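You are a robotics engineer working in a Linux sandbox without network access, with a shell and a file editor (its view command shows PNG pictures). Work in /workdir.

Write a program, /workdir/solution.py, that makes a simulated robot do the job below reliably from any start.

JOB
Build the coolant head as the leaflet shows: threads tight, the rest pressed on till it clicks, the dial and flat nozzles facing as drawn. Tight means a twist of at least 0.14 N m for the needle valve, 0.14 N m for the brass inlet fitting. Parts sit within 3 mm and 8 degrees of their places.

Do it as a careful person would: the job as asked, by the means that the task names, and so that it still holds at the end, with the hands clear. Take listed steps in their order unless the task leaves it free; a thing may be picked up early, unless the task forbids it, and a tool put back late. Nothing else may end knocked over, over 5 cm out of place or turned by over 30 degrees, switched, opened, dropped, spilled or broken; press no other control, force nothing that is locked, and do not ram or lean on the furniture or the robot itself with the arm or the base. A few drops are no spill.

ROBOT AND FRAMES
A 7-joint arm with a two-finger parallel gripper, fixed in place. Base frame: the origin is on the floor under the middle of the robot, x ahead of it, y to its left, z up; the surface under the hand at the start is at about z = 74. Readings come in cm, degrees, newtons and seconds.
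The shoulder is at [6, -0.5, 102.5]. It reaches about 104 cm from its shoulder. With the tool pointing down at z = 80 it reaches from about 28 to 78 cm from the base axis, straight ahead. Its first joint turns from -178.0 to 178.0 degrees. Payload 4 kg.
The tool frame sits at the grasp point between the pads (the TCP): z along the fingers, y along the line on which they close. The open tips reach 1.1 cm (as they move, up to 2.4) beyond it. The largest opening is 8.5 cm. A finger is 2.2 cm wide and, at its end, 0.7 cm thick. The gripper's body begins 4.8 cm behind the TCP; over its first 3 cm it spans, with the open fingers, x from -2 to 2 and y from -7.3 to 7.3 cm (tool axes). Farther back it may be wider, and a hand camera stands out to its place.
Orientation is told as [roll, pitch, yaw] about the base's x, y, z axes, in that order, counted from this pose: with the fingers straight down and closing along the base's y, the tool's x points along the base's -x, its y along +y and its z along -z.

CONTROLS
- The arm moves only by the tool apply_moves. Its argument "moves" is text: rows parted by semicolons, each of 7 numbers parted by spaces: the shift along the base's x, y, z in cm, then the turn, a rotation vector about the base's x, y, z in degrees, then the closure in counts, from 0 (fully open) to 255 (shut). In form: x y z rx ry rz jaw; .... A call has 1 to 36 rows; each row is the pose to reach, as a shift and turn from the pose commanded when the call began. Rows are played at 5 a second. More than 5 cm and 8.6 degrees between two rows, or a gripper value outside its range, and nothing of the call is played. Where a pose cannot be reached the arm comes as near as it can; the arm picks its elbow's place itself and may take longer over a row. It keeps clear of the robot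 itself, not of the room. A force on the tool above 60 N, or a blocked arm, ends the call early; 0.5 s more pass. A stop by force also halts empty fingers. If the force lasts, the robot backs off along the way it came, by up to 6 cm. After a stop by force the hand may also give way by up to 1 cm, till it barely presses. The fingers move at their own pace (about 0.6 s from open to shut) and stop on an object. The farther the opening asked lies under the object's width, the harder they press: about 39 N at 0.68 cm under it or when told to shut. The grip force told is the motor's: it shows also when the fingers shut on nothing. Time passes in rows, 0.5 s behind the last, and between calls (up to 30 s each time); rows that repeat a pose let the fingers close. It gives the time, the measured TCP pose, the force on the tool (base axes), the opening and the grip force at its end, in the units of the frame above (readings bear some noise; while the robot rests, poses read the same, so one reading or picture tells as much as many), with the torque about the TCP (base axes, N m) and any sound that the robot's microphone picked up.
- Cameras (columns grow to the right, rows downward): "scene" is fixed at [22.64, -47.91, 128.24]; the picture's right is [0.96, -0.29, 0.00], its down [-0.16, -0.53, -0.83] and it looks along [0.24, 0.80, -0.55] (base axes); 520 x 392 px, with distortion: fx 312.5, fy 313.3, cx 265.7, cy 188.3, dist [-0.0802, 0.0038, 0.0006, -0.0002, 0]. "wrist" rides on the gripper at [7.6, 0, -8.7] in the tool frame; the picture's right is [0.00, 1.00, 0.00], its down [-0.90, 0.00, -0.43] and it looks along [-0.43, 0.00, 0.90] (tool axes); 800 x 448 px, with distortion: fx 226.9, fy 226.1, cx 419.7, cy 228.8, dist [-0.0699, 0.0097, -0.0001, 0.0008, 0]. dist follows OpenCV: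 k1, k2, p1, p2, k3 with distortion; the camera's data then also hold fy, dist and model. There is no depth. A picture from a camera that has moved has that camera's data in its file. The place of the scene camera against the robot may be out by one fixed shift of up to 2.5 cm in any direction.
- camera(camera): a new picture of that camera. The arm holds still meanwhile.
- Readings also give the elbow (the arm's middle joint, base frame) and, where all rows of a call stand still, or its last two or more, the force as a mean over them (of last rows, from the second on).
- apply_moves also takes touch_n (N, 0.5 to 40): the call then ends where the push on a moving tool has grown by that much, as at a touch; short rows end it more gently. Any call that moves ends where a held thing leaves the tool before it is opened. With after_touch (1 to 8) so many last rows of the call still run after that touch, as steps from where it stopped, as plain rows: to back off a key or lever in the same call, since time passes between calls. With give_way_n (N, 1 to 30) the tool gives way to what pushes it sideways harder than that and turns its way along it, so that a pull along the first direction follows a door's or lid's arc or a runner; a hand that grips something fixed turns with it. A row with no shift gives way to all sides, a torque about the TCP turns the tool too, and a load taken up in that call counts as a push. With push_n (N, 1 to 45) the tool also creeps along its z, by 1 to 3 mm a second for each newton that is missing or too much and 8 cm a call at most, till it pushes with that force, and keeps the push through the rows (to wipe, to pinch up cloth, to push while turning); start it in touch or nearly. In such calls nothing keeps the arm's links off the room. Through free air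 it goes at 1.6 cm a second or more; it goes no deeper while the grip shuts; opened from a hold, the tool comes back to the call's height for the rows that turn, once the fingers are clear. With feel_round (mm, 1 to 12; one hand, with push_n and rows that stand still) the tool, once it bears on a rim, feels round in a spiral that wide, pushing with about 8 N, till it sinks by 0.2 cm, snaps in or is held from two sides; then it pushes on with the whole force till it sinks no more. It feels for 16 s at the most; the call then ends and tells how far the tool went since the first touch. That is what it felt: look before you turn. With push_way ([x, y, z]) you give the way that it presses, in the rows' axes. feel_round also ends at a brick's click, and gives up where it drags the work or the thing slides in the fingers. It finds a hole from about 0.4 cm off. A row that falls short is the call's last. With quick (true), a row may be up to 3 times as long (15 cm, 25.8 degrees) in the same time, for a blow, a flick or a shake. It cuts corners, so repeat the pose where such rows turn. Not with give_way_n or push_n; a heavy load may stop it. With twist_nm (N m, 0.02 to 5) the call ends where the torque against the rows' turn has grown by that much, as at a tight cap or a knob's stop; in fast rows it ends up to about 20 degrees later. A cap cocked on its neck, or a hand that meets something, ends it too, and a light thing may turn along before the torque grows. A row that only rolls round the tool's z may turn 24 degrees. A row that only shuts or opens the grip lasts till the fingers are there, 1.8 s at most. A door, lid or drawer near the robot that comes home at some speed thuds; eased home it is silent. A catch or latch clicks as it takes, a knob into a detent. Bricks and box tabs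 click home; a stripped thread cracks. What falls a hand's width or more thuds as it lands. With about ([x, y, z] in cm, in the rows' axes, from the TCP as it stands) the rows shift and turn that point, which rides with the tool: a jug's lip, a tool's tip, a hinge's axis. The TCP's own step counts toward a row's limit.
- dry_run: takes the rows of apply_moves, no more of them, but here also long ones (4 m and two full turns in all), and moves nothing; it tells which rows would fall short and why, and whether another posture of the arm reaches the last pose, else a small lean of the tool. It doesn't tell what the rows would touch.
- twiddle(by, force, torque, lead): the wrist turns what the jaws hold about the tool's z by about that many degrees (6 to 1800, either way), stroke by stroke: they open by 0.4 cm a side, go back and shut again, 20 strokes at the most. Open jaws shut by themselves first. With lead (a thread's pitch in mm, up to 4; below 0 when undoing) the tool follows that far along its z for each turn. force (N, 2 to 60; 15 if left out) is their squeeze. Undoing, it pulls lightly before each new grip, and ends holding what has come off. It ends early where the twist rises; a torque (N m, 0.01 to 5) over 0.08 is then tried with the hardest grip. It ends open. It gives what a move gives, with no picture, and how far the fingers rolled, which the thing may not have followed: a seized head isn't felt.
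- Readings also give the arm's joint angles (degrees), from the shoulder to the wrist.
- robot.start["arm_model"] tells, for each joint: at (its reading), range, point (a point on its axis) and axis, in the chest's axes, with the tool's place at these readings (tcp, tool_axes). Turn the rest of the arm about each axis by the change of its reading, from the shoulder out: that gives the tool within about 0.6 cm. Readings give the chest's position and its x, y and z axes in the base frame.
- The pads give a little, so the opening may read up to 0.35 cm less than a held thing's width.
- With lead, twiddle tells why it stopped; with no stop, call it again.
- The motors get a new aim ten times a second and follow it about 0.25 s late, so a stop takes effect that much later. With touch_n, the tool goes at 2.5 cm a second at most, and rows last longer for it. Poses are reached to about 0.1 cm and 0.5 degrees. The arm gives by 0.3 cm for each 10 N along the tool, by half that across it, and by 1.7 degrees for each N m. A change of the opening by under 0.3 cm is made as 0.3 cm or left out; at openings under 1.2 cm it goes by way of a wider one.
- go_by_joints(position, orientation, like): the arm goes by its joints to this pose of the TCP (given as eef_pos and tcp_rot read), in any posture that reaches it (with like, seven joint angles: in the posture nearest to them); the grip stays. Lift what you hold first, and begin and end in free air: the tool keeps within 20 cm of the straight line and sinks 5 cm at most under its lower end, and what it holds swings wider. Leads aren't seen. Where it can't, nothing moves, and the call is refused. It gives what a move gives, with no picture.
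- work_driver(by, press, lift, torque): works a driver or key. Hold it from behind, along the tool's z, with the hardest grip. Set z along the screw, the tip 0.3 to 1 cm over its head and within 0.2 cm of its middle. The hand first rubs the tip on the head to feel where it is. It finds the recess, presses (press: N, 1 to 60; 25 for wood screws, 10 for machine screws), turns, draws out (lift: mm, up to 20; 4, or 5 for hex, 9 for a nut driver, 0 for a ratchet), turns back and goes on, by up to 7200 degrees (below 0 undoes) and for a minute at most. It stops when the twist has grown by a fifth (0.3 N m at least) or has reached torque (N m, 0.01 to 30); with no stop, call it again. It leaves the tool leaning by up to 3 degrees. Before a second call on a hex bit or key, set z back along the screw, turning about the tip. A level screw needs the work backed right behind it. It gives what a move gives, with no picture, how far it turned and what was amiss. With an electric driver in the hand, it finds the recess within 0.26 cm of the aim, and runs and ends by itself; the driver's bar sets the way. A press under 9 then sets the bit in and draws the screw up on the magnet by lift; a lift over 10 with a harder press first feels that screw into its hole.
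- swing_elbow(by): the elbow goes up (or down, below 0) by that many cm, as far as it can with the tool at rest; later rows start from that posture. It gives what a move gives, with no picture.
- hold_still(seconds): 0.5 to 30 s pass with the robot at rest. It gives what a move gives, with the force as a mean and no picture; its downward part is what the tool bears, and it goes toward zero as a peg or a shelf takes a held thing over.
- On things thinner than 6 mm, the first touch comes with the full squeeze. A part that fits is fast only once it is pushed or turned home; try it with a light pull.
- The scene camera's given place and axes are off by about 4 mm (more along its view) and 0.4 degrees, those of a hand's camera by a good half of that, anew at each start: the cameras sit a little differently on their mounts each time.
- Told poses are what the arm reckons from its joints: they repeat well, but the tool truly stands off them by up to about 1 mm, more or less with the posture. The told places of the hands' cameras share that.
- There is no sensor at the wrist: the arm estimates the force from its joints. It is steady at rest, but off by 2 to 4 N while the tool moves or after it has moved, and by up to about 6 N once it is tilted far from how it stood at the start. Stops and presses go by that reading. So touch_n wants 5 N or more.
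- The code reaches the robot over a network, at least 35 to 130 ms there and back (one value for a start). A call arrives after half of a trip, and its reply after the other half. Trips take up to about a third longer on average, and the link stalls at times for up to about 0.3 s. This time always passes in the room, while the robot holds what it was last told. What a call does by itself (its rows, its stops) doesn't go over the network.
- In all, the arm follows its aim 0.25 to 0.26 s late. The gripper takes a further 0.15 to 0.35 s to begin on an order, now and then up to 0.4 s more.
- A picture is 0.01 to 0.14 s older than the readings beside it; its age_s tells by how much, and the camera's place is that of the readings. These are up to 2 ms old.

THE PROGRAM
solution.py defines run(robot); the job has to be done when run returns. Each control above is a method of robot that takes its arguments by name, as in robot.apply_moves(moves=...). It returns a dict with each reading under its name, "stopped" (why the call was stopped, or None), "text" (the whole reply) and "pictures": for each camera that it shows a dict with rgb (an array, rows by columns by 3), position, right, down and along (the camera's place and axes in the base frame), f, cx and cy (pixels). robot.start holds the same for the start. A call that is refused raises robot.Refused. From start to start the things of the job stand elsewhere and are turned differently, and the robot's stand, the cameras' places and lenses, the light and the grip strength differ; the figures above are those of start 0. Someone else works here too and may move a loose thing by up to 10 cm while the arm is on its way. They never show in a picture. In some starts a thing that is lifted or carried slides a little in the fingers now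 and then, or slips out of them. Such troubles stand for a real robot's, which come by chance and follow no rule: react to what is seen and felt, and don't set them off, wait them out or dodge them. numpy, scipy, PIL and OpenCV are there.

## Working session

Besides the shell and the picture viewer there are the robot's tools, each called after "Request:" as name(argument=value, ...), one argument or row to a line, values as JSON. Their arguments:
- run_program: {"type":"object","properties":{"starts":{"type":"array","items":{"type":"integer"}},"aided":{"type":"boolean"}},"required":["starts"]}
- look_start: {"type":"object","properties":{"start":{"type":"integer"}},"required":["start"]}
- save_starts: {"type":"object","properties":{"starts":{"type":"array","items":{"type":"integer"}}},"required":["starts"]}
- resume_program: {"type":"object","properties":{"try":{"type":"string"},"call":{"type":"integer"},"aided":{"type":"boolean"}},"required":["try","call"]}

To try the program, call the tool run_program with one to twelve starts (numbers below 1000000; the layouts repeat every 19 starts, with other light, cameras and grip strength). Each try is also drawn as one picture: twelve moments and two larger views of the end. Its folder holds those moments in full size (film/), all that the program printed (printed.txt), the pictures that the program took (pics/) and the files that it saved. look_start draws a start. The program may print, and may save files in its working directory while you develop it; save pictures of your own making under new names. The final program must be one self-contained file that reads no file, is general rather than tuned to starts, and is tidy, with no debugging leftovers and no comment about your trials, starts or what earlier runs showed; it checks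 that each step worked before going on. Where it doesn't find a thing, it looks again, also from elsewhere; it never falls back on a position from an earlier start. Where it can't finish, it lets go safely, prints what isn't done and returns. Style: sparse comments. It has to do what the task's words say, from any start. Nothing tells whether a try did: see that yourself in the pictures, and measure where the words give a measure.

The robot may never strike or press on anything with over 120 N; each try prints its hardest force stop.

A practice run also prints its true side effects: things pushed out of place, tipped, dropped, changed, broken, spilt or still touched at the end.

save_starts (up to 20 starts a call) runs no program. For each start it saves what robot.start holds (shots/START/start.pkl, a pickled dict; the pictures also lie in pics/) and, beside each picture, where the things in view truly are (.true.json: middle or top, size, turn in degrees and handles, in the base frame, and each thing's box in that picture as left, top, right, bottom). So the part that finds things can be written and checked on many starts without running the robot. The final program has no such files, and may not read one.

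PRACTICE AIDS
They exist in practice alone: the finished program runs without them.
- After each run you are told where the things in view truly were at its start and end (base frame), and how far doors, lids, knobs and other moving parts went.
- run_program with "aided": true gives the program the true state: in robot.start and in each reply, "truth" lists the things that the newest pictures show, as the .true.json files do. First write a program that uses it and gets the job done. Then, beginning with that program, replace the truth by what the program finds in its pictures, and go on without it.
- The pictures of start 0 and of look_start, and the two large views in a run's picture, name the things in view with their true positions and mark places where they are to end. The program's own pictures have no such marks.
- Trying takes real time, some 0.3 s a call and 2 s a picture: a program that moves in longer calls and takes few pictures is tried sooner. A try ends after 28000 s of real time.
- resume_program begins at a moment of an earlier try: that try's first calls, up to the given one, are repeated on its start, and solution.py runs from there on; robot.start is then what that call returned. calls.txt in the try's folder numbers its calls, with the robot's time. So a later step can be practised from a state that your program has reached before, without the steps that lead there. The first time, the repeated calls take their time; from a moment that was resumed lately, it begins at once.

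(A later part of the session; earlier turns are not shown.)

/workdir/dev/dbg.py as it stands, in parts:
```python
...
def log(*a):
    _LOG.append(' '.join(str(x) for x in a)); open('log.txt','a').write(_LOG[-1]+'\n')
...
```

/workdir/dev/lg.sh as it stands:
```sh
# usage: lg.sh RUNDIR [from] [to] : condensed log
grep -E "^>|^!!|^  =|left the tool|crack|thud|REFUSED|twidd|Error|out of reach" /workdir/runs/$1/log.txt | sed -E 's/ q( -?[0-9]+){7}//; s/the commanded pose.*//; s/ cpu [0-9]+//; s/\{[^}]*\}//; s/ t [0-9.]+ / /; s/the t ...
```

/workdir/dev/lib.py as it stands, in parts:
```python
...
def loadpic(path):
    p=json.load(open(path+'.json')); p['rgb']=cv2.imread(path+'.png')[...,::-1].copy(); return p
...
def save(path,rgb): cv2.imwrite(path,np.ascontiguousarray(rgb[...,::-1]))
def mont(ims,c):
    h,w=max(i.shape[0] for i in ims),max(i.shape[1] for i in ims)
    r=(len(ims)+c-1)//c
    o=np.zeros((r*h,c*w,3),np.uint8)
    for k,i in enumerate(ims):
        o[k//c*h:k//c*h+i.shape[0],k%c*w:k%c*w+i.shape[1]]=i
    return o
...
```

```bash
cd /workdir && sh dev/lg.sh 020_start39 1 200 170
```

```text
> survey
> take_stock 
 = stock 14 missing [] table 73.95 
> move_aside flat nozzle G(r1.7 c0.0 t0 w4.0 o6.4 sq0)
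> take flat nozzle G(r1.7 c0.0 t0 w4.0 o6.4 sq0)
 = refit 0 flat nozzle like 0.97 sight 1.00 moved [-0.07 -0.04 0. ] turn 0.9 
> lay_down
> take valve G(r0.1 c0.8 t38 w2.6 o5.0 sq1)
 = refit 1 valve like 0.98 sight 1.00 moved [-0.04 0.01 0. ] turn 0.3 
 = inhand 2 valve like 0.86 -> 0.88 lat 0.12 ax 0.06 turn 0.0
 = push 10 feel lat 0.08 rad -0.04 dz -0.70 held Fz -1.4 sunk 0.78
 = letgo end [-0.02 0.1 -0.78]
> fasten valve
 = refit 3 valve like 0.96 sight 0.64 moved [0.1 0.08 0. ] turn 5.4 
 #72 twidd p 49.22 28.25 81.46 gap 3.84 roll: 143.0 strokes: 3 stopped: TIGHT
> take valve G(r0.1 c1.0 t28 w2.6 o5.0 sq1)
 = refit 4 valve like 0.98 sight 1.00 moved [0.05 0.03 0. ] turn 0.3 
 = inhand 5 valve like 0.89 -> 0.93 lat 0.28 ax 0.04 turn 3.7
 = push 10 feel lat 0.03 rad -0.09 dz -0.73 held Fz -0.8 sunk 0.80
 = letgo end [-0.1 0.03 -0.8 ]
> fasten valve
 = refit 6 valve like 0.97 sight 0.64 moved [0.07 0.06 0. ] turn 5.3 
 #100 twidd p 49.2 22.64 81.39 gap 3.84 roll: 143.0 strokes: 3 stopped: TIGHT
> take valve G(r0.4 c0.9 t38 w2.6 o5.0 sq1)
 = refit 7 valve like 0.98 sight 1.00 moved [ 0.04 -0.06 0. ] turn 0.2 
 = inhand 8 valve like 0.89 -> 0.94 lat 0.31 ax -0.06 turn 1.7
 = push 10 feel lat 0.25 rad -0.25 dz -0.75 held Fz -0.1 sunk 0.64
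 = letgo end [-0.24 -0.13 -0.64]
> fasten valve
 = refit 9 valve like 0.96 sight 0.66 moved [ 0.09 -0.04 0. ] turn 2.0 
 #128 twidd p 49.2 17.31 81.53 gap 3.84 roll: 119.0 strokes: 3 stopped: TIGHT
> take valve G(r1.2 c0.1 t20 w4.5 o6.9 sq0)
 = refit 10 valve like 0.98 sight 1.00 moved [0.11 0.08 0. ] turn 2.6 
> lay_down
> take valve G(r0.0 c0.8 t45 w2.6 o5.0 sq1)
 = refit 11 valve like 0.98 sight 1.00 moved [0.53 0.3 0. ] turn 8.6 
 = inhand 12 valve like 0.89 -> 0.91 lat 0.16 ax 0.04 turn 0.2
 = push 10 feel lat 0.17 rad -0.05 dz -0.76 held Fz 1.5 sunk 0.79
 = letgo end [-0.1 0.05 -0.79]
> fasten valve
 = refit 13 valve like 0.97 sight 0.66 moved [ 0.01 -0.02 0. ] turn 0.1 
 #170 twidd p 49.21 11.92 81.24 gap 3.84 roll: 143.0 strokes: 3 stopped: TIGHT
> take inlet fitting G(r0.9 c0.1 t20 w5.2 o8.5 sq0)
 = refit 14 inlet fitting like 0.97 sight 1.00 moved [0.09 0.09 0. ] turn 1.2 
> lay_down
> take inlet fitting G(r0.0 c1.1 t45 w1.4 o3.8 sq1)
 = refit 15 inlet fitting like 0.98 sight 1.00 moved [-0.63 0.04 0. ] turn 0.3 
 = inhand 16 inlet fitting like 0.84 -> 0.86 lat 0.09 ax -0.02 turn 0.4
 = letgo end [-0.04 0.09 -0.74]
> fasten inlet fitting
 = refit 17 inlet fitting like 0.91 sight 0.54 moved [ 0.02 -0.02 0. ] turn 3.9 
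 #215 twidd p 51.48 33.47 80.51 gap 3.64 roll: 143.0 strokes: 3 stopped: TIGHT
> take stopper G(r0.4 c1.5 t28 w2.0 o4.4 sq1)
 = refit 18 stopper like 0.97 sight 0.99 moved [0.07 0.13 0. ] turn 0.3 
 = inhand 19 stopper like 0.91 -> 0.93 lat 0.12 ax 0.02 turn 0.4
 = push 10 feel lat 0.25 rad 0.18 dz -1.40 held Fz 0.4 sunk 1.35
 = letgo end [ 0.06 0.28 -1.35]
> fasten stopper
 = refit 20 stopper like 0.93 sight 0.23 moved [0.22 0.03 0. ] turn 0.2 
 = push 30 lat 0.02 rad -0.14 dz -0.61 CLICK Fz 25.3 
> take pressure gauge G(r0.4 c1.7 t28 w4.2 o6.6 sq1)
 = bright 1.0 0.25
 = refit 21 pressure gauge like 0.98 sight 1.00 moved [0.06 0.01 0. ] turn 0.2 
 = inhand 22 pressure gauge like 0.96 -> 0.97 lat 0.16 ax 0.01 turn 1.7
 = letgo end [-0.01 0.08 -1.42]
 = bright 1 0.99
 = bright -1 0.11
> fasten pressure gauge
 = refit 23 pressure gauge like 0.96 sight 0.69 moved [-0.03 -0.09 0. ] turn 2.7 
 = push 30 lat 0.02 rad 0.03 dz -0.13 CLICK Fz 29.9 
> take stub hose G(r0.6 c0.0 t0 w6.8 o8.5 sq0)
 = refit 24 stub hose like 0.98 sight 1.00 moved [-0.02 0.08 0. ] turn 0.2 
> lay_down
> take stub hose G(r0.0 c1.3 t51 w2.0 o4.4 sq1)
 = refit 25 stub hose like 0.97 sight 1.00 moved [0.7 0.41 0. ] turn 0.5 
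 = inhand 26 stub hose like 0.93 -> 0.94 lat 0.02 ax 0.06 turn 0.1
 = push 10 feel lat -0.04 rad 0.01 dz -1.20 held Fz -1.9 sunk 1.48
 = letgo end [-0.04 0.04 -1.48]
> fasten stub hose
 = refit 27 stub hose like 0.93 sight 0.99 moved [ 0.06 -0.01 0. ] turn 2.2 
 = push 30 lat 0.02 rad -0.00 dz -0.15 CLICK Fz 29.2 
> take short hose G(r0.0 c0.1 t15 w2.0 o4.4 sq1)
 = refit 28 short hose like 0.96 sight 0.99 moved [-0.09 -0.27 0. ] turn 0.1 
 = inhand 29 short hose like 0.95 -> 0.96 lat -0.05 ax -0.06 turn 0.4
 = push 10 feel lat -0.10 rad 0.09 dz -1.35 held Fz 0.2 sunk 1.56
 = push 30 lat 0.04 rad -0.10 dz -0.27 CLICK Fz 29.7 sunk 1.82
 = letgo end [ 0.15 0.05 -1.82]
> take medium hose G(r0.0 c0.1 t0 w2.0 o4.4 sq1)
 = refit 30 medium hose like 0.96 sight 1.00 moved [-0.01 -0.31 0. ] turn 1.3 
 = inhand 31 medium hose like 0.93 -> 0.96 lat 0.13 ax -0.14 turn 0.2
 = push 30 lat 0.09 rad 0.15 dz -0.14 CLICK Fz 29.3 sunk 1.68
 = letgo end [ 0.26 0.15 -1.68]
> take long hose G(r0.0 c0.1 t0 w2.0 o4.4 sq1)
 = refit 32 long hose like 0.97 sight 1.00 moved [-0.07 -0.32 0. ] turn 0.5 
 = inhand 33 long hose like 0.92 -> 0.97 lat 0.16 ax -0.05 turn 0.1
 = push 30 lat 0.03 rad 0.16 dz -0.16 CLICK Fz 31.6 sunk 1.71
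 = letgo end [ 0.26 0.23 -1.71]
> take needle nozzle G(r0.2 c0.1 t20 w2.1 o4.5 sq0)
 = refit 34 needle nozzle like 0.99 sight 0.90 moved [0.22 0.25 0. ] turn 3.2 
> lay_down
> take needle nozzle G(r0.0 c1.5 t57 w2.1 o4.5 sq1)
 = refit 35 needle nozzle like 0.99 sight 0.86 moved [-0.07 0.1 0. ] turn 1.8 
 #417 go_by_joints REFUSED [52.22 28.09 93.49] [ 51. 26. 3. 117. 84. 31. 58.]
 #419 go_by_joints REFUSED [ 52.22 28.09 111.49] [ 45. 10. -5. 99. 48. 48. 105.]
 #421 go_by_joints REFUSED [52.22 28.09 86.49] [ 51. 35. 2. 121. 104. 32. 34.]
 = inhand 36 needle nozzle like 0.59 -> 0.64 lat 0.10 ax -0.13 turn 8.6
!! insert the needle nozzle has shifted in the fingers
> lay_down
 #425 go_by_joints REFUSED [37.09 28.72 87.98] [ 105. 48. 39. 113. 39. 46. -133.]
 #427 go_by_joints REFUSED [ 37.09 28.72 105.98] [ 109. 27. 43. 104. 42. 69. -116.]
> take needle nozzle G(r0.0 c1.5 t57 w2.1 o4.5 sq1)
 = refit 37 needle nozzle like 0.99 sight 0.86 moved [0. 0.14 0. ] turn 0.8 
 #442 go_by_joints REFUSED [52.22 28.1 93.51] [ 51. 26. 3. 117. 83. 31. 58.]
 #444 go_by_joints REFUSED [ 52.22 28.1 111.51] [ 45. 11. -5. 99. 48. 49. 104.]
 #446 go_by_joints REFUSED [52.22 28.1 86.51] [ 51. 35. 2. 120. 103. 32. 34.]
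 = inhand 38 needle nozzle like 0.61 -> 0.66 lat 0.14 ax -0.08 turn 9.5
!! insert the needle nozzle has shifted in the fingers
> lay_down
 #450 go_by_joints REFUSED [37.07 28.72 87.98] [ 105. 48. 39. 114. 39. 46. -134.]
 #452 go_by_joints REFUSED [ 37.07 28.72 105.98] [ 109. 26. 44. 104. 42. 69. -116.]
> take needle nozzle G(r0.0 c1.5 t57 w2.1 o4.5 sq1)
 = refit 39 needle nozzle like 0.99 sight 0.86 moved [-0.13 0.01 0. ] turn 0.6 
 #467 go_by_joints REFUSED [52.22 28.1 93.5 ] [ 51. 26. 3. 117. 83. 31. 58.]
 #469 go_by_joints REFUSED [ 52.22 28.1 111.5 ] [ 45. 10. -5. 99. 48. 48. 105.]
 #471 go_by_joints REFUSED [52.22 28.1 86.5 ] [ 51. 35. 2. 121. 104. 32. 34.]
 = inhand 40 needle nozzle like 0.60 -> 0.64 lat 0.15 ax 0.01 turn 9.2
!! insert the needle nozzle has shifted in the fingers
> lay_down
 #475 go_by_joints REFUSED [37.08 28.72 87.98] [ 105. 48. 39. 114. 39. 46. -134.]
 #477 go_by_joints REFUSED [ 37.08 28.72 105.98] [ 109. 27. 43. 104. 42. 69. -116.]
> take needle nozzle G(r0.0 c1.4 t57 w2.1 o4.5 sq1)
 = refit 41 needle nozzle like 0.99 sight 0.86 moved [-0.24 0.05 0. ] turn 0.5 
 #492 go_by_joints REFUSED [52.15 28.1 93.49] [ 51. 25. 3. 117. 82. 31. 60.]
 #494 go_by_joints REFUSED [ 52.15 28.1 111.49] [ 44. 11. -6. 99. 47. 49. 105.]
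 = inhand 42 needle nozzle like 0.60 -> 0.64 lat 0.22 ax 0.10 turn 9.4
!! insert the needle nozzle has shifted in the fingers
> lay_down
 #500 go_by_joints REFUSED [37.08 28.71 81.03] [ 105. 59. 39. 113. 37. 39. -139.]
 #502 go_by_joints REFUSED [ 37.08 28.71 106.03] [ 111. 27. 45. 105. 42. 69. -116.]
> take needle nozzle G(r0.0 c1.5 t57 w2.1 o4.5 sq1)
 = refit 43 needle nozzle like 0.99 sight 0.86 moved [-0.24 0.1 0. ] turn 0.2 
 #517 go_by_joints REFUSED [52.16 28.1 93.48] [ 52. 26. 3. 117. 83. 31. 58.]
 #518 apply 15r [0.01 -0.01 25.05 0.14 -0.08 0.24 255] p 36.82 28.75 105.96 gap 0.0 heard: thud stopped in row 15: the held thing left the tool; 
!! insert the hand was stopped on its way
> find_again needle nozzle 
> take needle nozzle G(r0.3 c1.5 t64 w2.1 o4.5 sq1)
 = refit 44 needle nozzle like 0.98 sight 0.86 moved [ 0.05 -0.05 0. ] turn 0.4 
 #539 go_by_joints REFUSED [ 19.22 67.13 110.83] [ 79. 20. 0. 100. -20. 0. 27.]
 #540 go_by_joints REFUSED [ 19.34 67.11 110.83] [ 79. 20. 0. 100. -21. 0. 29.]
 #541 go_by_joints REFUSED [ 19.34 67.11 110.83] [ 79. 20. 0. 100. -21. 0. 29.]
!! insert there is no clear way for the hand
> lay_down
> take needle nozzle G(r0.0 c1.5 t51 w2.1 o4.5 sq1)
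 = refit 45 needle nozzle like 0.98 sight 0.86 moved [0.22 0.62 0. ] turn 8.4 
 #555 go_by_joints REFUSED [ 32.79 62.96 110.82] [ 67. 20. 0. 100. -10. 0. 25.]
 #556 go_by_joints REFUSED [ 32.79 62.96 110.82] [ 67. 20. 0. 100. -10. 0. 25.]
 #557 go_by_joints REFUSED [ 32.79 62.96 110.82] [ 67. 20. 0. 100. -10. 0. 25.]
 #558 go_by_joints REFUSED [ 43.18 57.43 110.82] [ 57. 20. 0. 100. -6. 0. 25.]
 #559 go_by_joints REFUSED [ 43.18 57.43 110.82] [ 57. 20. 0. 100. -6. 0. 25.]
 #560 go_by_joints REFUSED [ 43.18 57.43 110.82] [ 57. 20. 0. 100. -6. 0. 25.]
!! insert there is no clear way for the hand
> lay_down
> take needle nozzle G(r0.0 c1.5 t57 w2.1 o4.5 sq1)
 = refit 46 needle nozzle like 0.99 sight 0.86 moved [-0.06 -0.05 0. ] turn 1.1 
 #575 go_by dq 11 p 31.99 64.03 109.52 gap 0.0 heard: thud stopped: the held thing left the tool; 
!! insert the hand was stopped on its way
> find_again needle nozzle 
> take needle nozzle G(r0.2 c0.0 t0 w2.1 o4.5 sq0)
 = refit 47 needle nozzle like 0.98 sight 0.87 moved [-0.02 -0.1 0. ] turn 0.1 
> lay_down
> take needle nozzle G(r0.0 c1.5 t45 w2.1 o4.5 sq1)
 = refit 48 needle nozzle like 0.99 sight 0.87 moved [-0.2 0.03 0. ] turn 0.4 
 #607 go_by_joints REFUSED [51.99 28.1 90.31] [ 57. 35. 4. 126. 113. 46. 20.]
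 = inhand 49 needle nozzle like 0.52 -> 0.55 lat 0.14 ax -0.11 turn 8.7
!! insert the needle nozzle has shifted in the fingers
> lay_down
 #613 go_by_joints REFUSED [37.2 28.65 81.23] [ 96. 49. 35. 116. 36. 34. -130.]
```

View /workdir/runs/020_start39/fits.jpg

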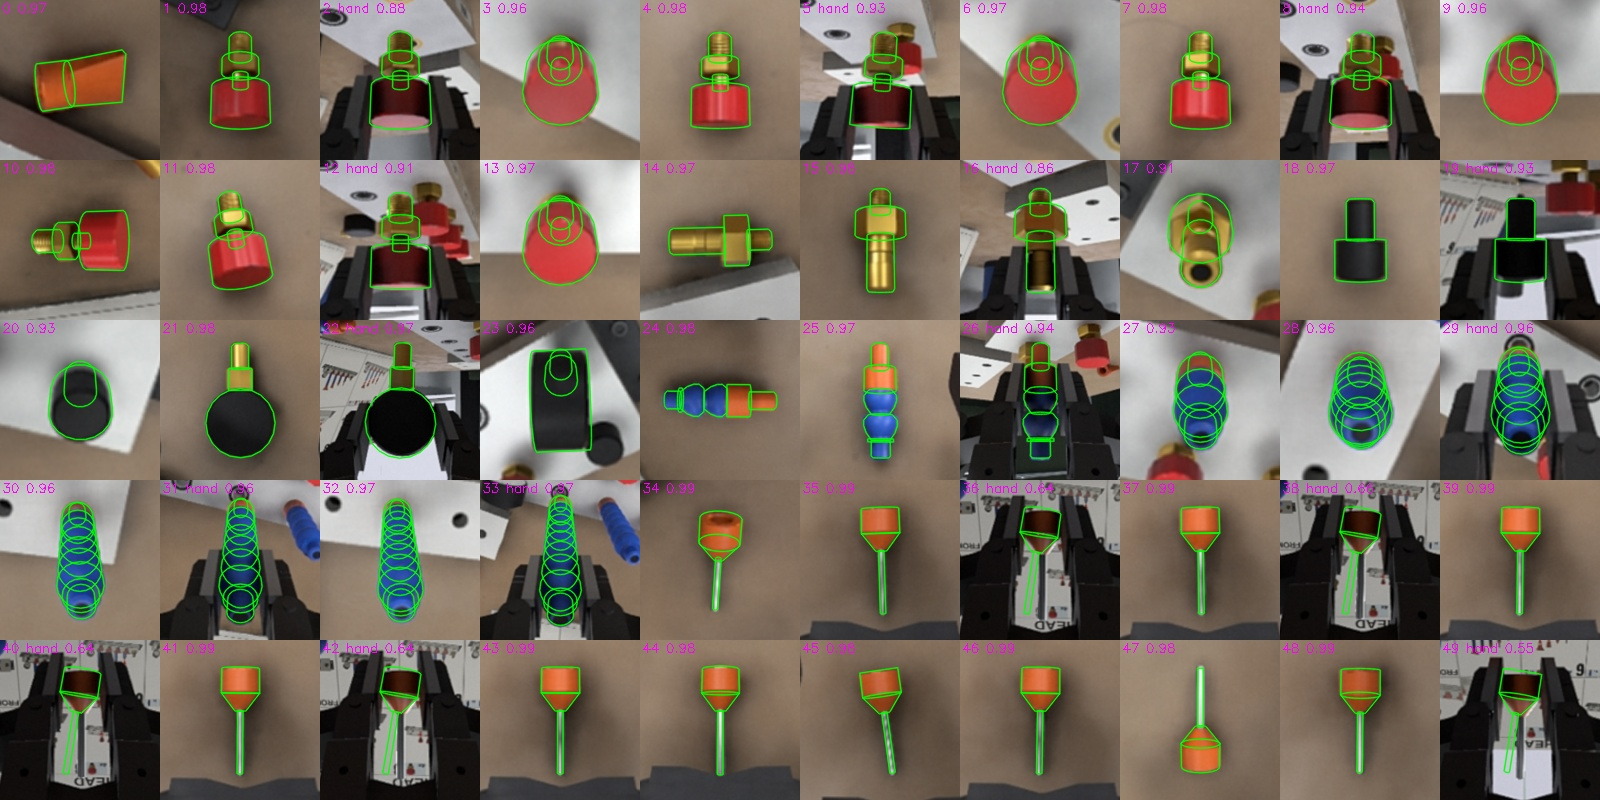

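```bash
cd /workdir && ls runs/020_start39 runs/020_start39/pics | head -120 | tr '\n' ' '; echo; cat dev/lib.py; grep -n "camera" runs/020_start39/log.txt | sed -n 45,60p; grep -n -B3 "inhand 36" runs/020_start39/log.txt | cut -c1-200
```

```text
runs/020_start39: calls.txt film film.png fits.jpg log.txt pics printed.txt solution.py  runs/020_start39/pics: 000_scene.json 000_scene.png 000_wrist.json 000_wrist.png 003_wrist.json 003_wrist.png 006_wrist.json 006_wrist.png 008_wrist.json 008_wrist.png 012_wrist.json 012_wrist.png 017_wrist.json 017_wrist.png 019_wrist.json 019_wrist.png 022_wrist.json 022_wrist.png 024_wrist.json 024_wrist.png 026_wrist.json 026_wrist.png 029_wrist.json 029_wrist.png 031_wrist.json 031_wrist.png 033_wrist.json 033_wrist.png 036_wrist.json 036_wrist.png 038_wrist.json 038_wrist.png 044_wrist.json 044_wrist.png 063_wrist.json 063_wrist.png 073_wrist.json 073_wrist.png 084_wrist.json 084_wrist.png 097_wrist.json 097_wrist.png 106_wrist.json 106_wrist.png 117_wrist.json 117_wrist.png 130_wrist.json 130_wrist.png 139_wrist.json 139_wrist.png 149_wrist.json 149_wrist.png 161_wrist.json 161_wrist.png 177_wrist.json 177_wrist.png 186_wrist.json 186_wrist.png 195_wrist.json 195_wrist.png 207_wrist.json 207_wrist.png 223_wrist.json 223_wrist.png 232_wrist.json 232_wrist.png 241_wrist.json 241_wrist.png 256_wrist.json 256_wrist.png 265_wrist.json 265_wrist.png 275_wrist.json 275_wrist.png 288_wrist.json 288_wrist.png 296_wrist.json 296_wrist.png 305_wrist.json 305_wrist.png 307_wrist.json 307_wrist.png 311_wrist.json 311_wrist.png 325_wrist.json 325_wrist.png 341_wrist.json 341_wrist.png 350_wrist.json 350_wrist.png 361_wrist.json 361_wrist.png 377_wrist.json 377_wrist.png 384_wrist.json 384_wrist.png 396_wrist.json 396_wrist.png 405_wrist.json 405_wrist.png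 416_wrist.json 416_wrist.png 424_wrist.json 424_wrist.png 436_wrist.json 436_wrist.png 452_wrist.json 452_wrist.png 465_wrist.json 
import glob,json,sys,pickle,time
for f in sorted(glob.glob('/workdir/src/[a-z]_*.py')): exec(compile(open(f).read(),f,'exec'))
np.set_printoptions(precision=2,suppress=True,linewidth=170)
CT=np.array([[0,1,0],[-.9029,0,-.4299],[-.4299,0,.9029]]).T
def loadpic(path):
    p=json.load(open(path+'.json')); p['rgb']=cv2.imread(path+'.png')[...,::-1].copy(); return p
def loadview(path,eye,gap=8.5):
    p=loadpic(path)
    R=Rotation.from_matrix(np.array([p[k] for k in ('right','down','along')]).T@CT.T).as_matrix()
    return View(p,eye,Pose(R,np.array(p['position'])-R@LENS),gap)
def save(path,rgb): cv2.imwrite(path,np.ascontiguousarray(rgb[...,::-1]))
def mont(ims,c):
    h,w=max(i.shape[0] for i in ims),max(i.shape[1] for i in ims)
    r=(len(ims)+c-1)//c
    o=np.zeros((r*h,c*w,3),np.uint8)
    for k,i in enumerate(ims):
        o[k//c*h:k//c*h+i.shape[0],k%c*w:k%c*w+i.shape[1]]=i
    return o
def overlay(view,kind,pose,size=320,pad=1.0,rgb=None):
    uv=view.project(pose(kind.points)); c=(uv.min(0)+uv.max(0))/2; h=(uv.max(0)-uv.min(0)).max()/2+pad*view.scale(pose.p); k=size/2/h
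    M=np.array([[k,0,size/2-k*c[0]],[0,k,size/2-k*c[1]]])
    im=cv2.warpAffine(view.rgb if rgb is None else rgb,M,(size,size),flags=cv2.INTER_CUBIC)
    for _,v in kind.pieces:
        cv2.polylines(im,[cv2.convexHull(np.round(((view.project(pose(v))-c)*k+size/2)*16).astype(np.int32))],True,(0,255,0),1,cv2.LINE_AA,4)
    return im
def truth(s):
    T={}
    for c in ('scene','wrist'):
        for t in json.load(open(f'/workdir/shots/{s%19}/pics/000_{c}.true.json'))['things']: T[(t['name'],tuple(t['centre']))]=t
    return list(T.values())
def folder(n): return [d for d in sorted(glob.glob(f'/workdir/runs/01[567]_start{n}'))][-1]
class Dummy:
    class Refused(Exception): pass
    def __init__(s,n): s.start=pickle.load(open(f'/workdir/shots/{n%19}/start.pkl','rb'))
def survey_views(n,job):
    F=[f[:-4] for f in sorted(glob.glob(folder(n)+'/pics/*_wrist.png')) if not f.split('/')[-1].startswith('000')]
    return [loadview(f,job.arm.eye) for f in F]
def tname(kind): return {'inlet fitting':'inlet','stopper':'stopper'}.get(kind.name,kind.name.replace(' hose',' coolant hose'))
def restore(n):
    job=Job(Dummy(n)); b=job.bench; d=pickle.load(open(f'/workdir/tmp/b{n}.pkl','rb')); e=job.arm.eye
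    e.shift,e.turn,e.bench=d['eye']; b.floor=d['floor'].astype(np.float32); b.usable=d['usable']; b.table=d['table']; b.manifold=Pose(*d['man'])
    b.fixtures=[([MANIFOLD,VALVE_BLOCK,HOSE_BLOCK][i],Pose(R,p)) for i,R,p in d['fix']]
    b.parts=[Part(KIT[i],Pose(R,p),pr) for i,R,p,pr in d['parts']]
    return job
def tint(view):
    pal=np.array([[255,0,0],[220,220,0],[255,130,0],[0,80,255],[160,0,200],[255,255,255],[50,50,50]],np.float32)
    return np.clip(view.maps@pal,0,255).astype(np.uint8)
def topmap(b,k=0.4):
    h=b.relief().heights-b.table
    im=cv2.applyColorMap(np.clip(h/30*255,0,255).astype(np.uint8),cv2.COLORMAP_JET)[...,::-1].copy()
    im[h<-1]=(90,90,90); im[(h<-1)&b.usable]=(200,190,170)
    for p in b.others():
        a,c=[tuple(int(v) for v in b.cells(p.pose(Z*z))[::-1]) for z in (p.kind.length,0)]
        cv2.circle(im,c,4,(255,0,255),-1)
    for r in (50,70,90): cv2.circle(im,(750,750),int(r/CELL),(0,0,0),1)
    im=im[750:1500,150:1400][::-1,::-1]
    return cv2.resize(im,None,fx=k,fy=k,interpolation=cv2.INTER_AREA)
438:   #338 camera
447:   #345 camera
464:   #357 camera
474:   #365 camera
489:   #376 camera
499:   #384 camera
514:   #395 camera
533:   #411 camera
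547:   #423 camera
565:   #436 camera
579:   #448 camera
597:   #461 camera
611:   #473 camera
629:   #486 camera
642:   #497 camera
661:   #511 camera
545-   #421 go_by_joints REFUSED it found no way there; nothing moved [52.22 28.09 86.49] [ 51.  35.   2. 121. 104.  32.  34.]
546-   #422 go_by dq 1 t 1411.9 p 52.24 28.12 86.48 q 30 39 -27 120 104 49 41 F 0.3 1.5 2.1 gap 2.04
547-   #423 camera
548:  = inhand 36 needle nozzle like 0.59 -> 0.64 lat 0.10 ax -0.13 turn 8.6
```

```bash
cd /workdir && for s in 38 39 40 41 42 43; do echo == $s; grep -E "^> take|left the tool|^!!" runs/020_start$s/log.txt | grep -v "shifted in\|no clear way" | sed -E 's/ q( -?[0-9]+){7}//; s/ cpu [0-9]+//; s/ F [-0-9. ]+gap/ gap/' | awk '/^> take/{last=$0; n++; next} {print "   ", n, last; print "       ", substr($0,1,170)} END{print "   takes:", n}' ; done
```

```text
== 38
   takes: 23
== 39
    22 > take needle nozzle  G(r0.0 c1.5 t57 w2.1 o4.5 sq1)
           #518 apply 15r [0.01 -0.01 25.05 0.14 -0.08 0.24 255]  t 1618.8 p 36.82 28.75 105.96 gap 0.0 heard: thud stopped in row 15: the held thing left the tool; the commanded
    22 > take needle nozzle  G(r0.0 c1.5 t57 w2.1 o4.5 sq1)
        !! insert the hand was stopped on its way
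    25 > take needle nozzle  G(r0.0 c1.5 t57 w2.1 o4.5 sq1)
           #575 go_by dq 11 t 1714.5 p 31.99 64.03 109.52 gap 0.0 heard: thud stopped: the held thing left the tool; the commanded pose is now the measured one
    25 > take needle nozzle  G(r0.0 c1.5 t57 w2.1 o4.5 sq1)
        !! insert the hand was stopped on its way
   takes: 27
== 40
    9 > take needle valve  G(r0.0 c0.9 t45 w2.6 o5.0 sq1)
        !! fasten the needle valve has left its seat
   takes: 30
== 41
    11 > take needle valve  G(r0.0 c0.9 t45 w2.6 o5.0 sq1)
        !! insert the needle valve did not go into its seat
    21 > take stub hose  G(r0.0 c1.6 t45 w2.0 o4.4 sq1)
        !! insert the stub hose did not go into its seat
   takes: 34
== 42
    8 > take inlet fitting  G(r0.0 c1.1 t51 w1.4 o3.8 sq1)
        !! take the inlet fitting is not where it was
    10 > take stopper  G(r0.1 c0.1 t20 w3.1 o5.5 sq0)
        !! take the stopper is not where it was
   takes: 27
== 43
   takes: 3
```

```bash
cd /workdir && ls runs/020_start39/pics/*wrist.png | sed -n 50,70p | xargs -n1 basename | tr '\n' ' '; cat > tmp/n1.py <<'E'
exec(open('/workdir/dev/lib.py').read())
ims=[]
for s in (38,39,40,41,42):
    d=f'/workdir/runs/020_start{s}'
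    L=open(d+'/log.txt').read().split('\n')
    cams=[i for i,l in enumerate(L) if l.strip().endswith('camera')]
    k=[j for j,i in enumerate(cams) if 'inhand' in L[i+1] and 'needle nozzle' in L[i+1]][0]
    F=sorted(glob.glob(d+'/pics/*_wrist.png'),key=lambda f:int(f.split('/')[-1].split('_')[0]))[1:]
    print(s,len(F),len(cams),F[k] if k<len(F) else None)
    if k>=len(F): continue
    p=loadpic(F[k][:-4]); cx=int(p['cx']); im=p['rgb'][220:400,cx-60:cx+60]
    ims.append(cv2.resize(im,None,fx=2.5,fy=2.5,interpolation=cv2.INTER_CUBIC))
save('/workdir/tmp/v.png',mont(ims,5))
E
python3 tmp/n1.py
```

```text
416_wrist.png 424_wrist.png 436_wrist.png 452_wrist.png 465_wrist.png 478_wrist.png 491_wrist.png 504_wrist.png 516_wrist.png 530_wrist.png 541_wrist.png 555_wrist.png 568_wrist.png 570_wrist.png 572_wrist.png 577_wrist.png 594_wrist.png 614_wrist.png 626_wrist.png 628_wrist.png 630_wrist.png 38 67 67 /workdir/runs/020_start38/pics/419_wrist.png
39 73 73 /workdir/runs/020_start39/pics/465_wrist.png
40 79 79 /workdir/runs/020_start40/pics/515_wrist.png
41 74 74 /workdir/runs/020_start41/pics/513_wrist.png
42 77 77 /workdir/runs/020_start42/pics/472_wrist.png
```

View /workdir/tmp/v.png

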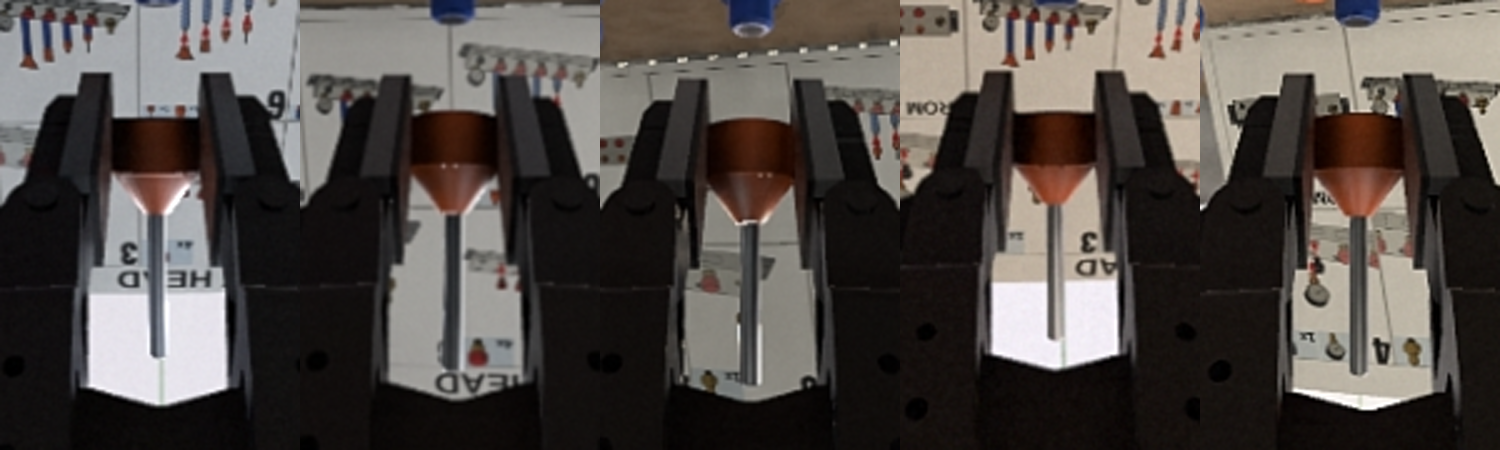

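```bash
cd /workdir && L=runs/020_start40/log.txt; n=$(grep -n "has left its seat" $L | head -1 | cut -d: -f1); sed -n "$((n-32)),$((n+14))p" $L | sed -E 's/ q( -?[0-9]+){7}//; s/ cpu [0-9]+//; s/the commanded pose.*//' | cut -c1-210
```

```text
   #157 apply 6r [0 0 -1.5 0 0 0 255] {'touch_n': 6} t 607.8 p 43.27 32.54 76.46 F -0.4 -0.3 1.7 gap 4.4
   #158 apply 3r [0 0 0 0 0 0 76]  t 609.4 p 43.26 32.53 76.46 F -0.3 -0.3 1.4 gap 5.96
   #159 apply 4r [0 0 4.5 0 0 0 76]  t 610.8 p 43.3 32.54 80.97 F 0.3 -0.1 0.7 gap 5.96
> take needle valve  G(r0.0 c0.9 t45 w2.6 o5.0 sq1)
   #160 apply 3r [0 0 0 0 0 0 30]  t 612.7 p 43.29 32.55 80.92 F 0.1 -0.1 0.7 gap 7.55
   #161 go_by dq 0 t 616.3 p 43.86 30.54 83.26 F -0.5 -1.0 -0.3 gap 7.55
   #162 apply 1r [0 0 -2 0 0 0 30]  t 617.1 p 43.87 30.57 81.23 F 1.1 -0.6 0.4 gap 7.55
   #163 camera
  = refit 12 needle valve like 0.89 sight 1.00 mid [43.09 32.5  75.08] moved [ 0.15 -0.12  0.  ] turn 6.9 
   #164 apply 3r [0 0 0 0 0 0 106]  t 619.0 p 43.87 30.55 81.25 F 0.6 0.2 0.9 gap 4.96
   #165 apply 2r [0.26 -0.07 0 0 0 6.95 106]  t 620.0 p 44.09 30.44 81.18 F -0.3 0.4 0.2 gap 4.96
   #166 apply 9r [0 0 -4.5 0 0 0 106] {'touch_n': 8} t 622.4 p 44.1 30.48 76.68 F 0.5 0.2 1.2 gap 4.96
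   #167 apply 3r [0 0 0 0 0 0 255]  t 624.2 p 44.11 30.48 76.71 F 0.5 0.2 1.3 gap 2.55
   #168 apply 4r [0 0 4.5 0 0 0 255]  t 625.6 p 44.08 30.43 81.25 F 0.1 -0.4 0.5 gap 2.55
> insert 
   #169 go_by dq 2 t 637.5 p 53.44 -8.86 94.66 F 0.3 0.2 -0.2 gap 2.55
   #170 apply 6r [0 0 -10 0 0 0 255]  t 639.3 p 53.39 -8.9 84.54 F 0.3 -0.2 0.2 gap 2.55
   #171 camera
  = inhand 13 needle valve like 0.82 -> 0.87 lat -0.04 ax -0.38 turn 0.2
   #172 apply 4r [-0.04 0.04 -1.52 -0.15 -0.15 -0.1 255] {'touch_n': 8} t 640.9 p 53.39 -8.8 83.05 F -0.4 0.2 0.0 gap 2.55
   #173 apply 1r [0.06 -0.04 -0.15 0 0 0 255]  t 641.7 p 53.53 -8.83 82.95 F -0.1 1.1 -0.3 gap 2.55
   #174 apply 8r [0 0 -1.6 0 0 0 255] {'touch_n': 6} t 643.7 p 53.52 -8.79 82.21 F -0.3 0.1 0.4 gap 2.55 stopped in row 7: the force on the tool changed by as much as was asked; 
   #175 apply 12r [0 0 0 0 0 0 255] {'push_n': 10, 'push_way': [0, 0, -1], 'feel_round': 5} t 652.3 p 53.79 -8.35 81.6 F 0.5 0.7 7.7 gap 2.55 the tool went since the first touch: [0.27, 0.48, -0.59] stopped in 
  = push 10 feel lat 0.13 rad 0.50 dz -0.61  held Fz 0.2 sunk 0.86
  = letgo end [ 0.51  0.55 -0.86]
   #176 apply 3r [0 0 0 0 0 0 142]  t 653.9 p 53.79 -8.35 81.6 F 0.9 0.4 -0.5 gap 3.85
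   #177 apply 4r [0 0 4.5 0 0 0 142]  t 655.3 p 53.84 -8.35 86.14 F 0.6 -1.1 1.0 gap 3.85
> fasten needle valve
   #178 apply 3r [0 0 0 0 0 0 30]  t 657.2 p 53.84 -8.35 86.11 F 0.5 -1.1 1.0 gap 7.51
   #179 go_by dq 0 t 660.9 p 54.22 -8.17 86.1 F -0.5 -0.4 -0.1 gap 7.51
   #180 camera
  = refit 14 needle valve like 0.96 sight 0.89 mid [53.39 -8.94 78.67] moved [-0.81 -0.81  0.  ] turn 3.1 
!! fasten the needle valve has left its seat
> back_off
> find_again needle valve 
   #181 apply 3r [0 0 0 0 0 0 0]  t 662.5 p 54.21 -8.12 86.08 F -0.5 -0.1 -0.1 gap 8.51
   #182 go_by dq 1 t 668.1 p 49.6 -18.87 95.72 F 0.3 0.6 -0.1 gap 8.51
   #183 camera
   #184 go_by dq 4 t 673.6 p 46.28 -7.57 95.94 F 0.2 1.1 0.2 gap 8.51
   #185 camera
   #186 go_by dq 2 t 679.2 p 53.47 1.67 95.67 F -0.5 -0.2 0.8 gap 8.51
   #187 camera
> take needle valve  G(r0.0 c0.5 t15 w2.6 o5.0 sq0)
   #188 apply 3r [0 0 0 0 0 0 30]  t 682.3 p 53.48 1.66 95.7 F -0.5 -0.3 0.8 gap 7.51
   #189 go_by dq 2 t 685.4 p 53.6 -8.84 85.67 F 1.4 0.9 0.4 gap 7.51
   #190 camera
  = refit 15 needle valve like 0.97 sight 0.46 mid [53.6  -8.85 78.32] moved [0.08 0.04 0.  ] turn 2.3 propped
```

```bash
cd /workdir && cat > dev/ov.py <<'E'
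import sys,cv2,numpy as np
run=sys.argv[1]; ks=[int(k) for k in sys.argv[2:]]
im=cv2.imread(f'/workdir/runs/{run}/fits.jpg')
T=[cv2.resize(im[k//10*160:k//10*160+160,k%10*160:k%10*160+160],None,fx=1.6,fy=1.6,interpolation=cv2.INTER_CUBIC) for k in ks]
while len(T)%6 and len(T)>6: T.append(T[0]*0)
cv2.imwrite('/workdir/tmp/v.png',np.vstack([np.hstack(T[i:i+6]) for i in range(0,len(T),6)]))
E
python3 dev/ov.py 020_start40 11 12 13 14 15 16; L=runs/020_start40/log.txt; n=$(grep -n "has left its seat" $L | head -1 | cut -d: -f1); sed -n "$((n+14)),$((n+50))p" $L | sed -E 's/ q( -?[0-9]+){7}//; s/ cpu [0-9]+//; s/the commanded pose.*//' | cut -c1-170;  sed -n "$((n-45)),$((n-32))p" $L | sed -E 's/ q( -?[0-9]+){7}//; s/ cpu [0-9]+//; s/the commanded pose.*//' | cut -c1-170
```

```text
  = refit 15 needle valve like 0.97 sight 0.46 mid [53.6  -8.85 78.32] moved [0.08 0.04 0.  ] turn 2.3 propped
   #191 apply 3r [0 0 0 0 0 0 106]  t 687.9 p 53.59 -8.83 85.68 F 1.4 0.9 0.3 gap 5.03
   #192 apply 1r [0.07 0.05 0 0 0 2.27 106]  t 688.7 p 53.63 -8.84 85.64 F 2.0 1.0 -0.2 gap 5.03
   #193 apply 9r [0 0 -4.5 0 0 0 106] {'touch_n': 8} t 691.1 p 53.66 -8.78 81.13 F 1.5 -0.1 0.7 gap 5.03
   #194 apply 3r [0 0 0 0 0 0 255]  t 692.9 p 53.65 -8.77 81.16 F 1.2 0.3 1.2 gap 2.74
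   #195 apply 4r [0 0 4.5 0 0 0 255]  t 694.3 p 53.64 -8.78 85.66 F 0.3 -0.3 -0.8 gap 2.63
> lay_down
   #196 apply 5r [-0.03 0.02 7.01 0.08 0.05 -0.07 255]  t 696.1 p 53.67 -8.72 92.62 F 0.8 -1.1 0.4 gap 2.63
   #197 go_by dq 0 t 702.3 p 43.96 30.22 83.22 F -0.5 -0.5 -1.3 gap 2.63
   #198 apply 1r [0 0 -2 0 0 0 255]  t 703.1 p 43.98 30.22 81.24 F -2.0 -1.7 1.0 gap 2.63
   #199 apply 6r [0 0 -3 0 0 0 255] {'touch_n': 8} t 704.9 p 43.94 30.23 78.22 F -0.7 0.2 0.4 gap 2.63
   #200 apply 6r [0 0 -1.5 0 0 0 255] {'touch_n': 6} t 706.7 p 43.96 30.26 76.7 F -2.0 -0.2 0.1 gap 2.63
   #201 apply 3r [0 0 0 0 0 0 130]  t 708.5 p 43.96 30.25 76.71 F -1.9 -0.2 0.4 gap 4.22
   #202 apply 4r [0 0 4.5 0 0 0 130]  t 709.9 p 43.89 30.21 81.27 F -1.3 -0.6 0.1 gap 4.22
> take needle valve  G(r0.0 c0.9 t45 w2.6 o5.0 sq1)
   #203 apply 3r [0 0 0 0 0 0 30]  t 712.2 p 43.91 30.21 81.24 F -1.3 -0.8 0.1 gap 7.51
   #204 go_by dq 0 t 720.8 p 43.81 30.56 85.2 F -0.8 -0.3 0.4 gap 7.51
   #205 apply 2r [0 0 -4 0 0 0 30]  t 721.8 p 43.81 30.58 81.24 F 0.0 0.6 0.3 gap 7.51
   #206 camera
  = refit 16 needle valve like 0.97 sight 1.00 mid [43.49 32.56 75.08] moved [ 0.54 -0.08  0.  ] turn 6.5 
   #207 apply 3r [0 0 0 0 0 0 106]  t 723.7 p 43.8 30.56 81.24 F -0.1 0.7 0.2 gap 5.0
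   #208 apply 2r [0.65 -0.03 0 0 0 6.46 106]  t 724.7 p 44.56 30.49 81.19 F -0.2 -0.6 0.6 gap 5.0
   #209 apply 9r [0 0 -4.5 0 0 -0 106] {'touch_n': 8} t 727.1 p 44.48 30.58 76.76 F -1.3 -0.7 0.3 gap 5.0
   #210 apply 3r [0 0 0 0 0 0 255]  t 728.9 p 44.52 30.55 76.7 F -1.6 -0.3 0.7 gap 2.55
   #211 apply 4r [0 0 4.5 0 0 0 255]  t 730.3 p 44.49 30.53 81.23 F -0.7 -0.3 0.1 gap 2.55
> insert 
   #212 go_by dq 1 t 742.1 p 53.47 -8.86 94.59 F -1.9 -0.3 1.0 gap 2.55
   #213 apply 6r [0 0 -10 0 0 0 255]  t 743.9 p 53.51 -8.85 84.52 F -0.4 -1.0 0.2 gap 2.55
   #214 camera
  = inhand 17 needle valve like 0.79 -> 0.78 lat -0.07 ax -0.41 turn 0.9
   #215 apply 3r [0.01 -0.01 -1.49 0.62 0.62 0.1 255] {'touch_n': 8} t 745.5 p 53.46 -8.87 83.12 F -0.5 -0.6 0.3 gap 2.55
   #216 apply 1r [-0.02 -0.01 -0.21 0 0 0 255]  t 746.3 p 53.46 -8.88 82.9 F -0.8 0.1 0.6 gap 2.55
   #217 apply 8r [0 0 -1.6 0 0 0 255] {'touch_n': 6} t 748.5 p 53.48 -8.71 81.41 F 0.3 2.1 2.6 gap 2.55
  = letgo end [ 0.04  0.17 -1.1 ]
   #218 apply 3r [0 0 0 0 0 0 142]  t 750.7 p 53.48 -8.71 81.41 F -0.1 -0.1 0.1 gap 3.85
   #219 apply 4r [0 0 4.5 0 0 0 142]  t 752.1 p 53.42 -8.88 85.8 F 0.1 -0.9 1.5 gap 3.85
> fasten needle valve
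   #146 apply 3r [0 0 0 0 0 0 30]  t 579.0 p 54.15 -2.59 85.72 F 0.3 0.1 0.6 gap 7.51
   #147 go_by dq 1 t 581.2 p 61.19 19.73 84.89 F 0.2 0.1 1.0 gap 7.51
   #148 apply 2r [0 0 -4 0 0 0 30]  t 582.4 p 61.2 19.7 80.91 F -0.8 0.4 -0.3 gap 7.51
   #149 camera
  = refit 11 needle valve like 0.94 sight 1.00 mid [61.03 19.2  75.08] moved [ 0.03 -0.06  0.  ] turn 5.6 
   #150 apply 3r [0 0 0 0 0 0 48]  t 584.4 p 61.21 19.69 80.9 F -0.8 0.7 0.1 gap 6.92
   #151 apply 1r [0.01 -0.36 0 0 0 -5.63 48]  t 585.2 p 61.16 19.45 80.88 F 0.5 -0.5 -0.1 gap 6.92
   #152 apply 9r [0 0 -4.5 0 0 0 48] {'touch_n': 8} t 587.6 p 61.2 19.34 76.33 F -0.3 0.5 0.5 gap 6.92
   #153 apply 3r [0 0 0 0 0 0 255]  t 589.7 p 61.2 19.36 76.45 F -0.3 1.1 -0.0 gap 4.4
   #154 apply 4r [0 0 4.5 0 0 0 255]  t 591.1 p 61.21 19.37 80.94 F -0.6 0.3 0.2 gap 4.4
> lay_down
   #155 go_by dq 0 t 604.2 p 43.25 32.53 80.93 F 0.5 0.8 -0.3 gap 4.4
   #156 apply 6r [0 0 -3 0 0 0 255] {'touch_n': 8} t 606.0 p 43.26 32.51 77.95 F -0.1 -0.7 0.2 gap 4.4
   #157 apply 6r [0 0 -1.5 0 0 0 255] {'touch_n': 6} t 607.8 p 43.27 32.54 76.46 F -0.4 -0.3 1.7 gap 4.4
```

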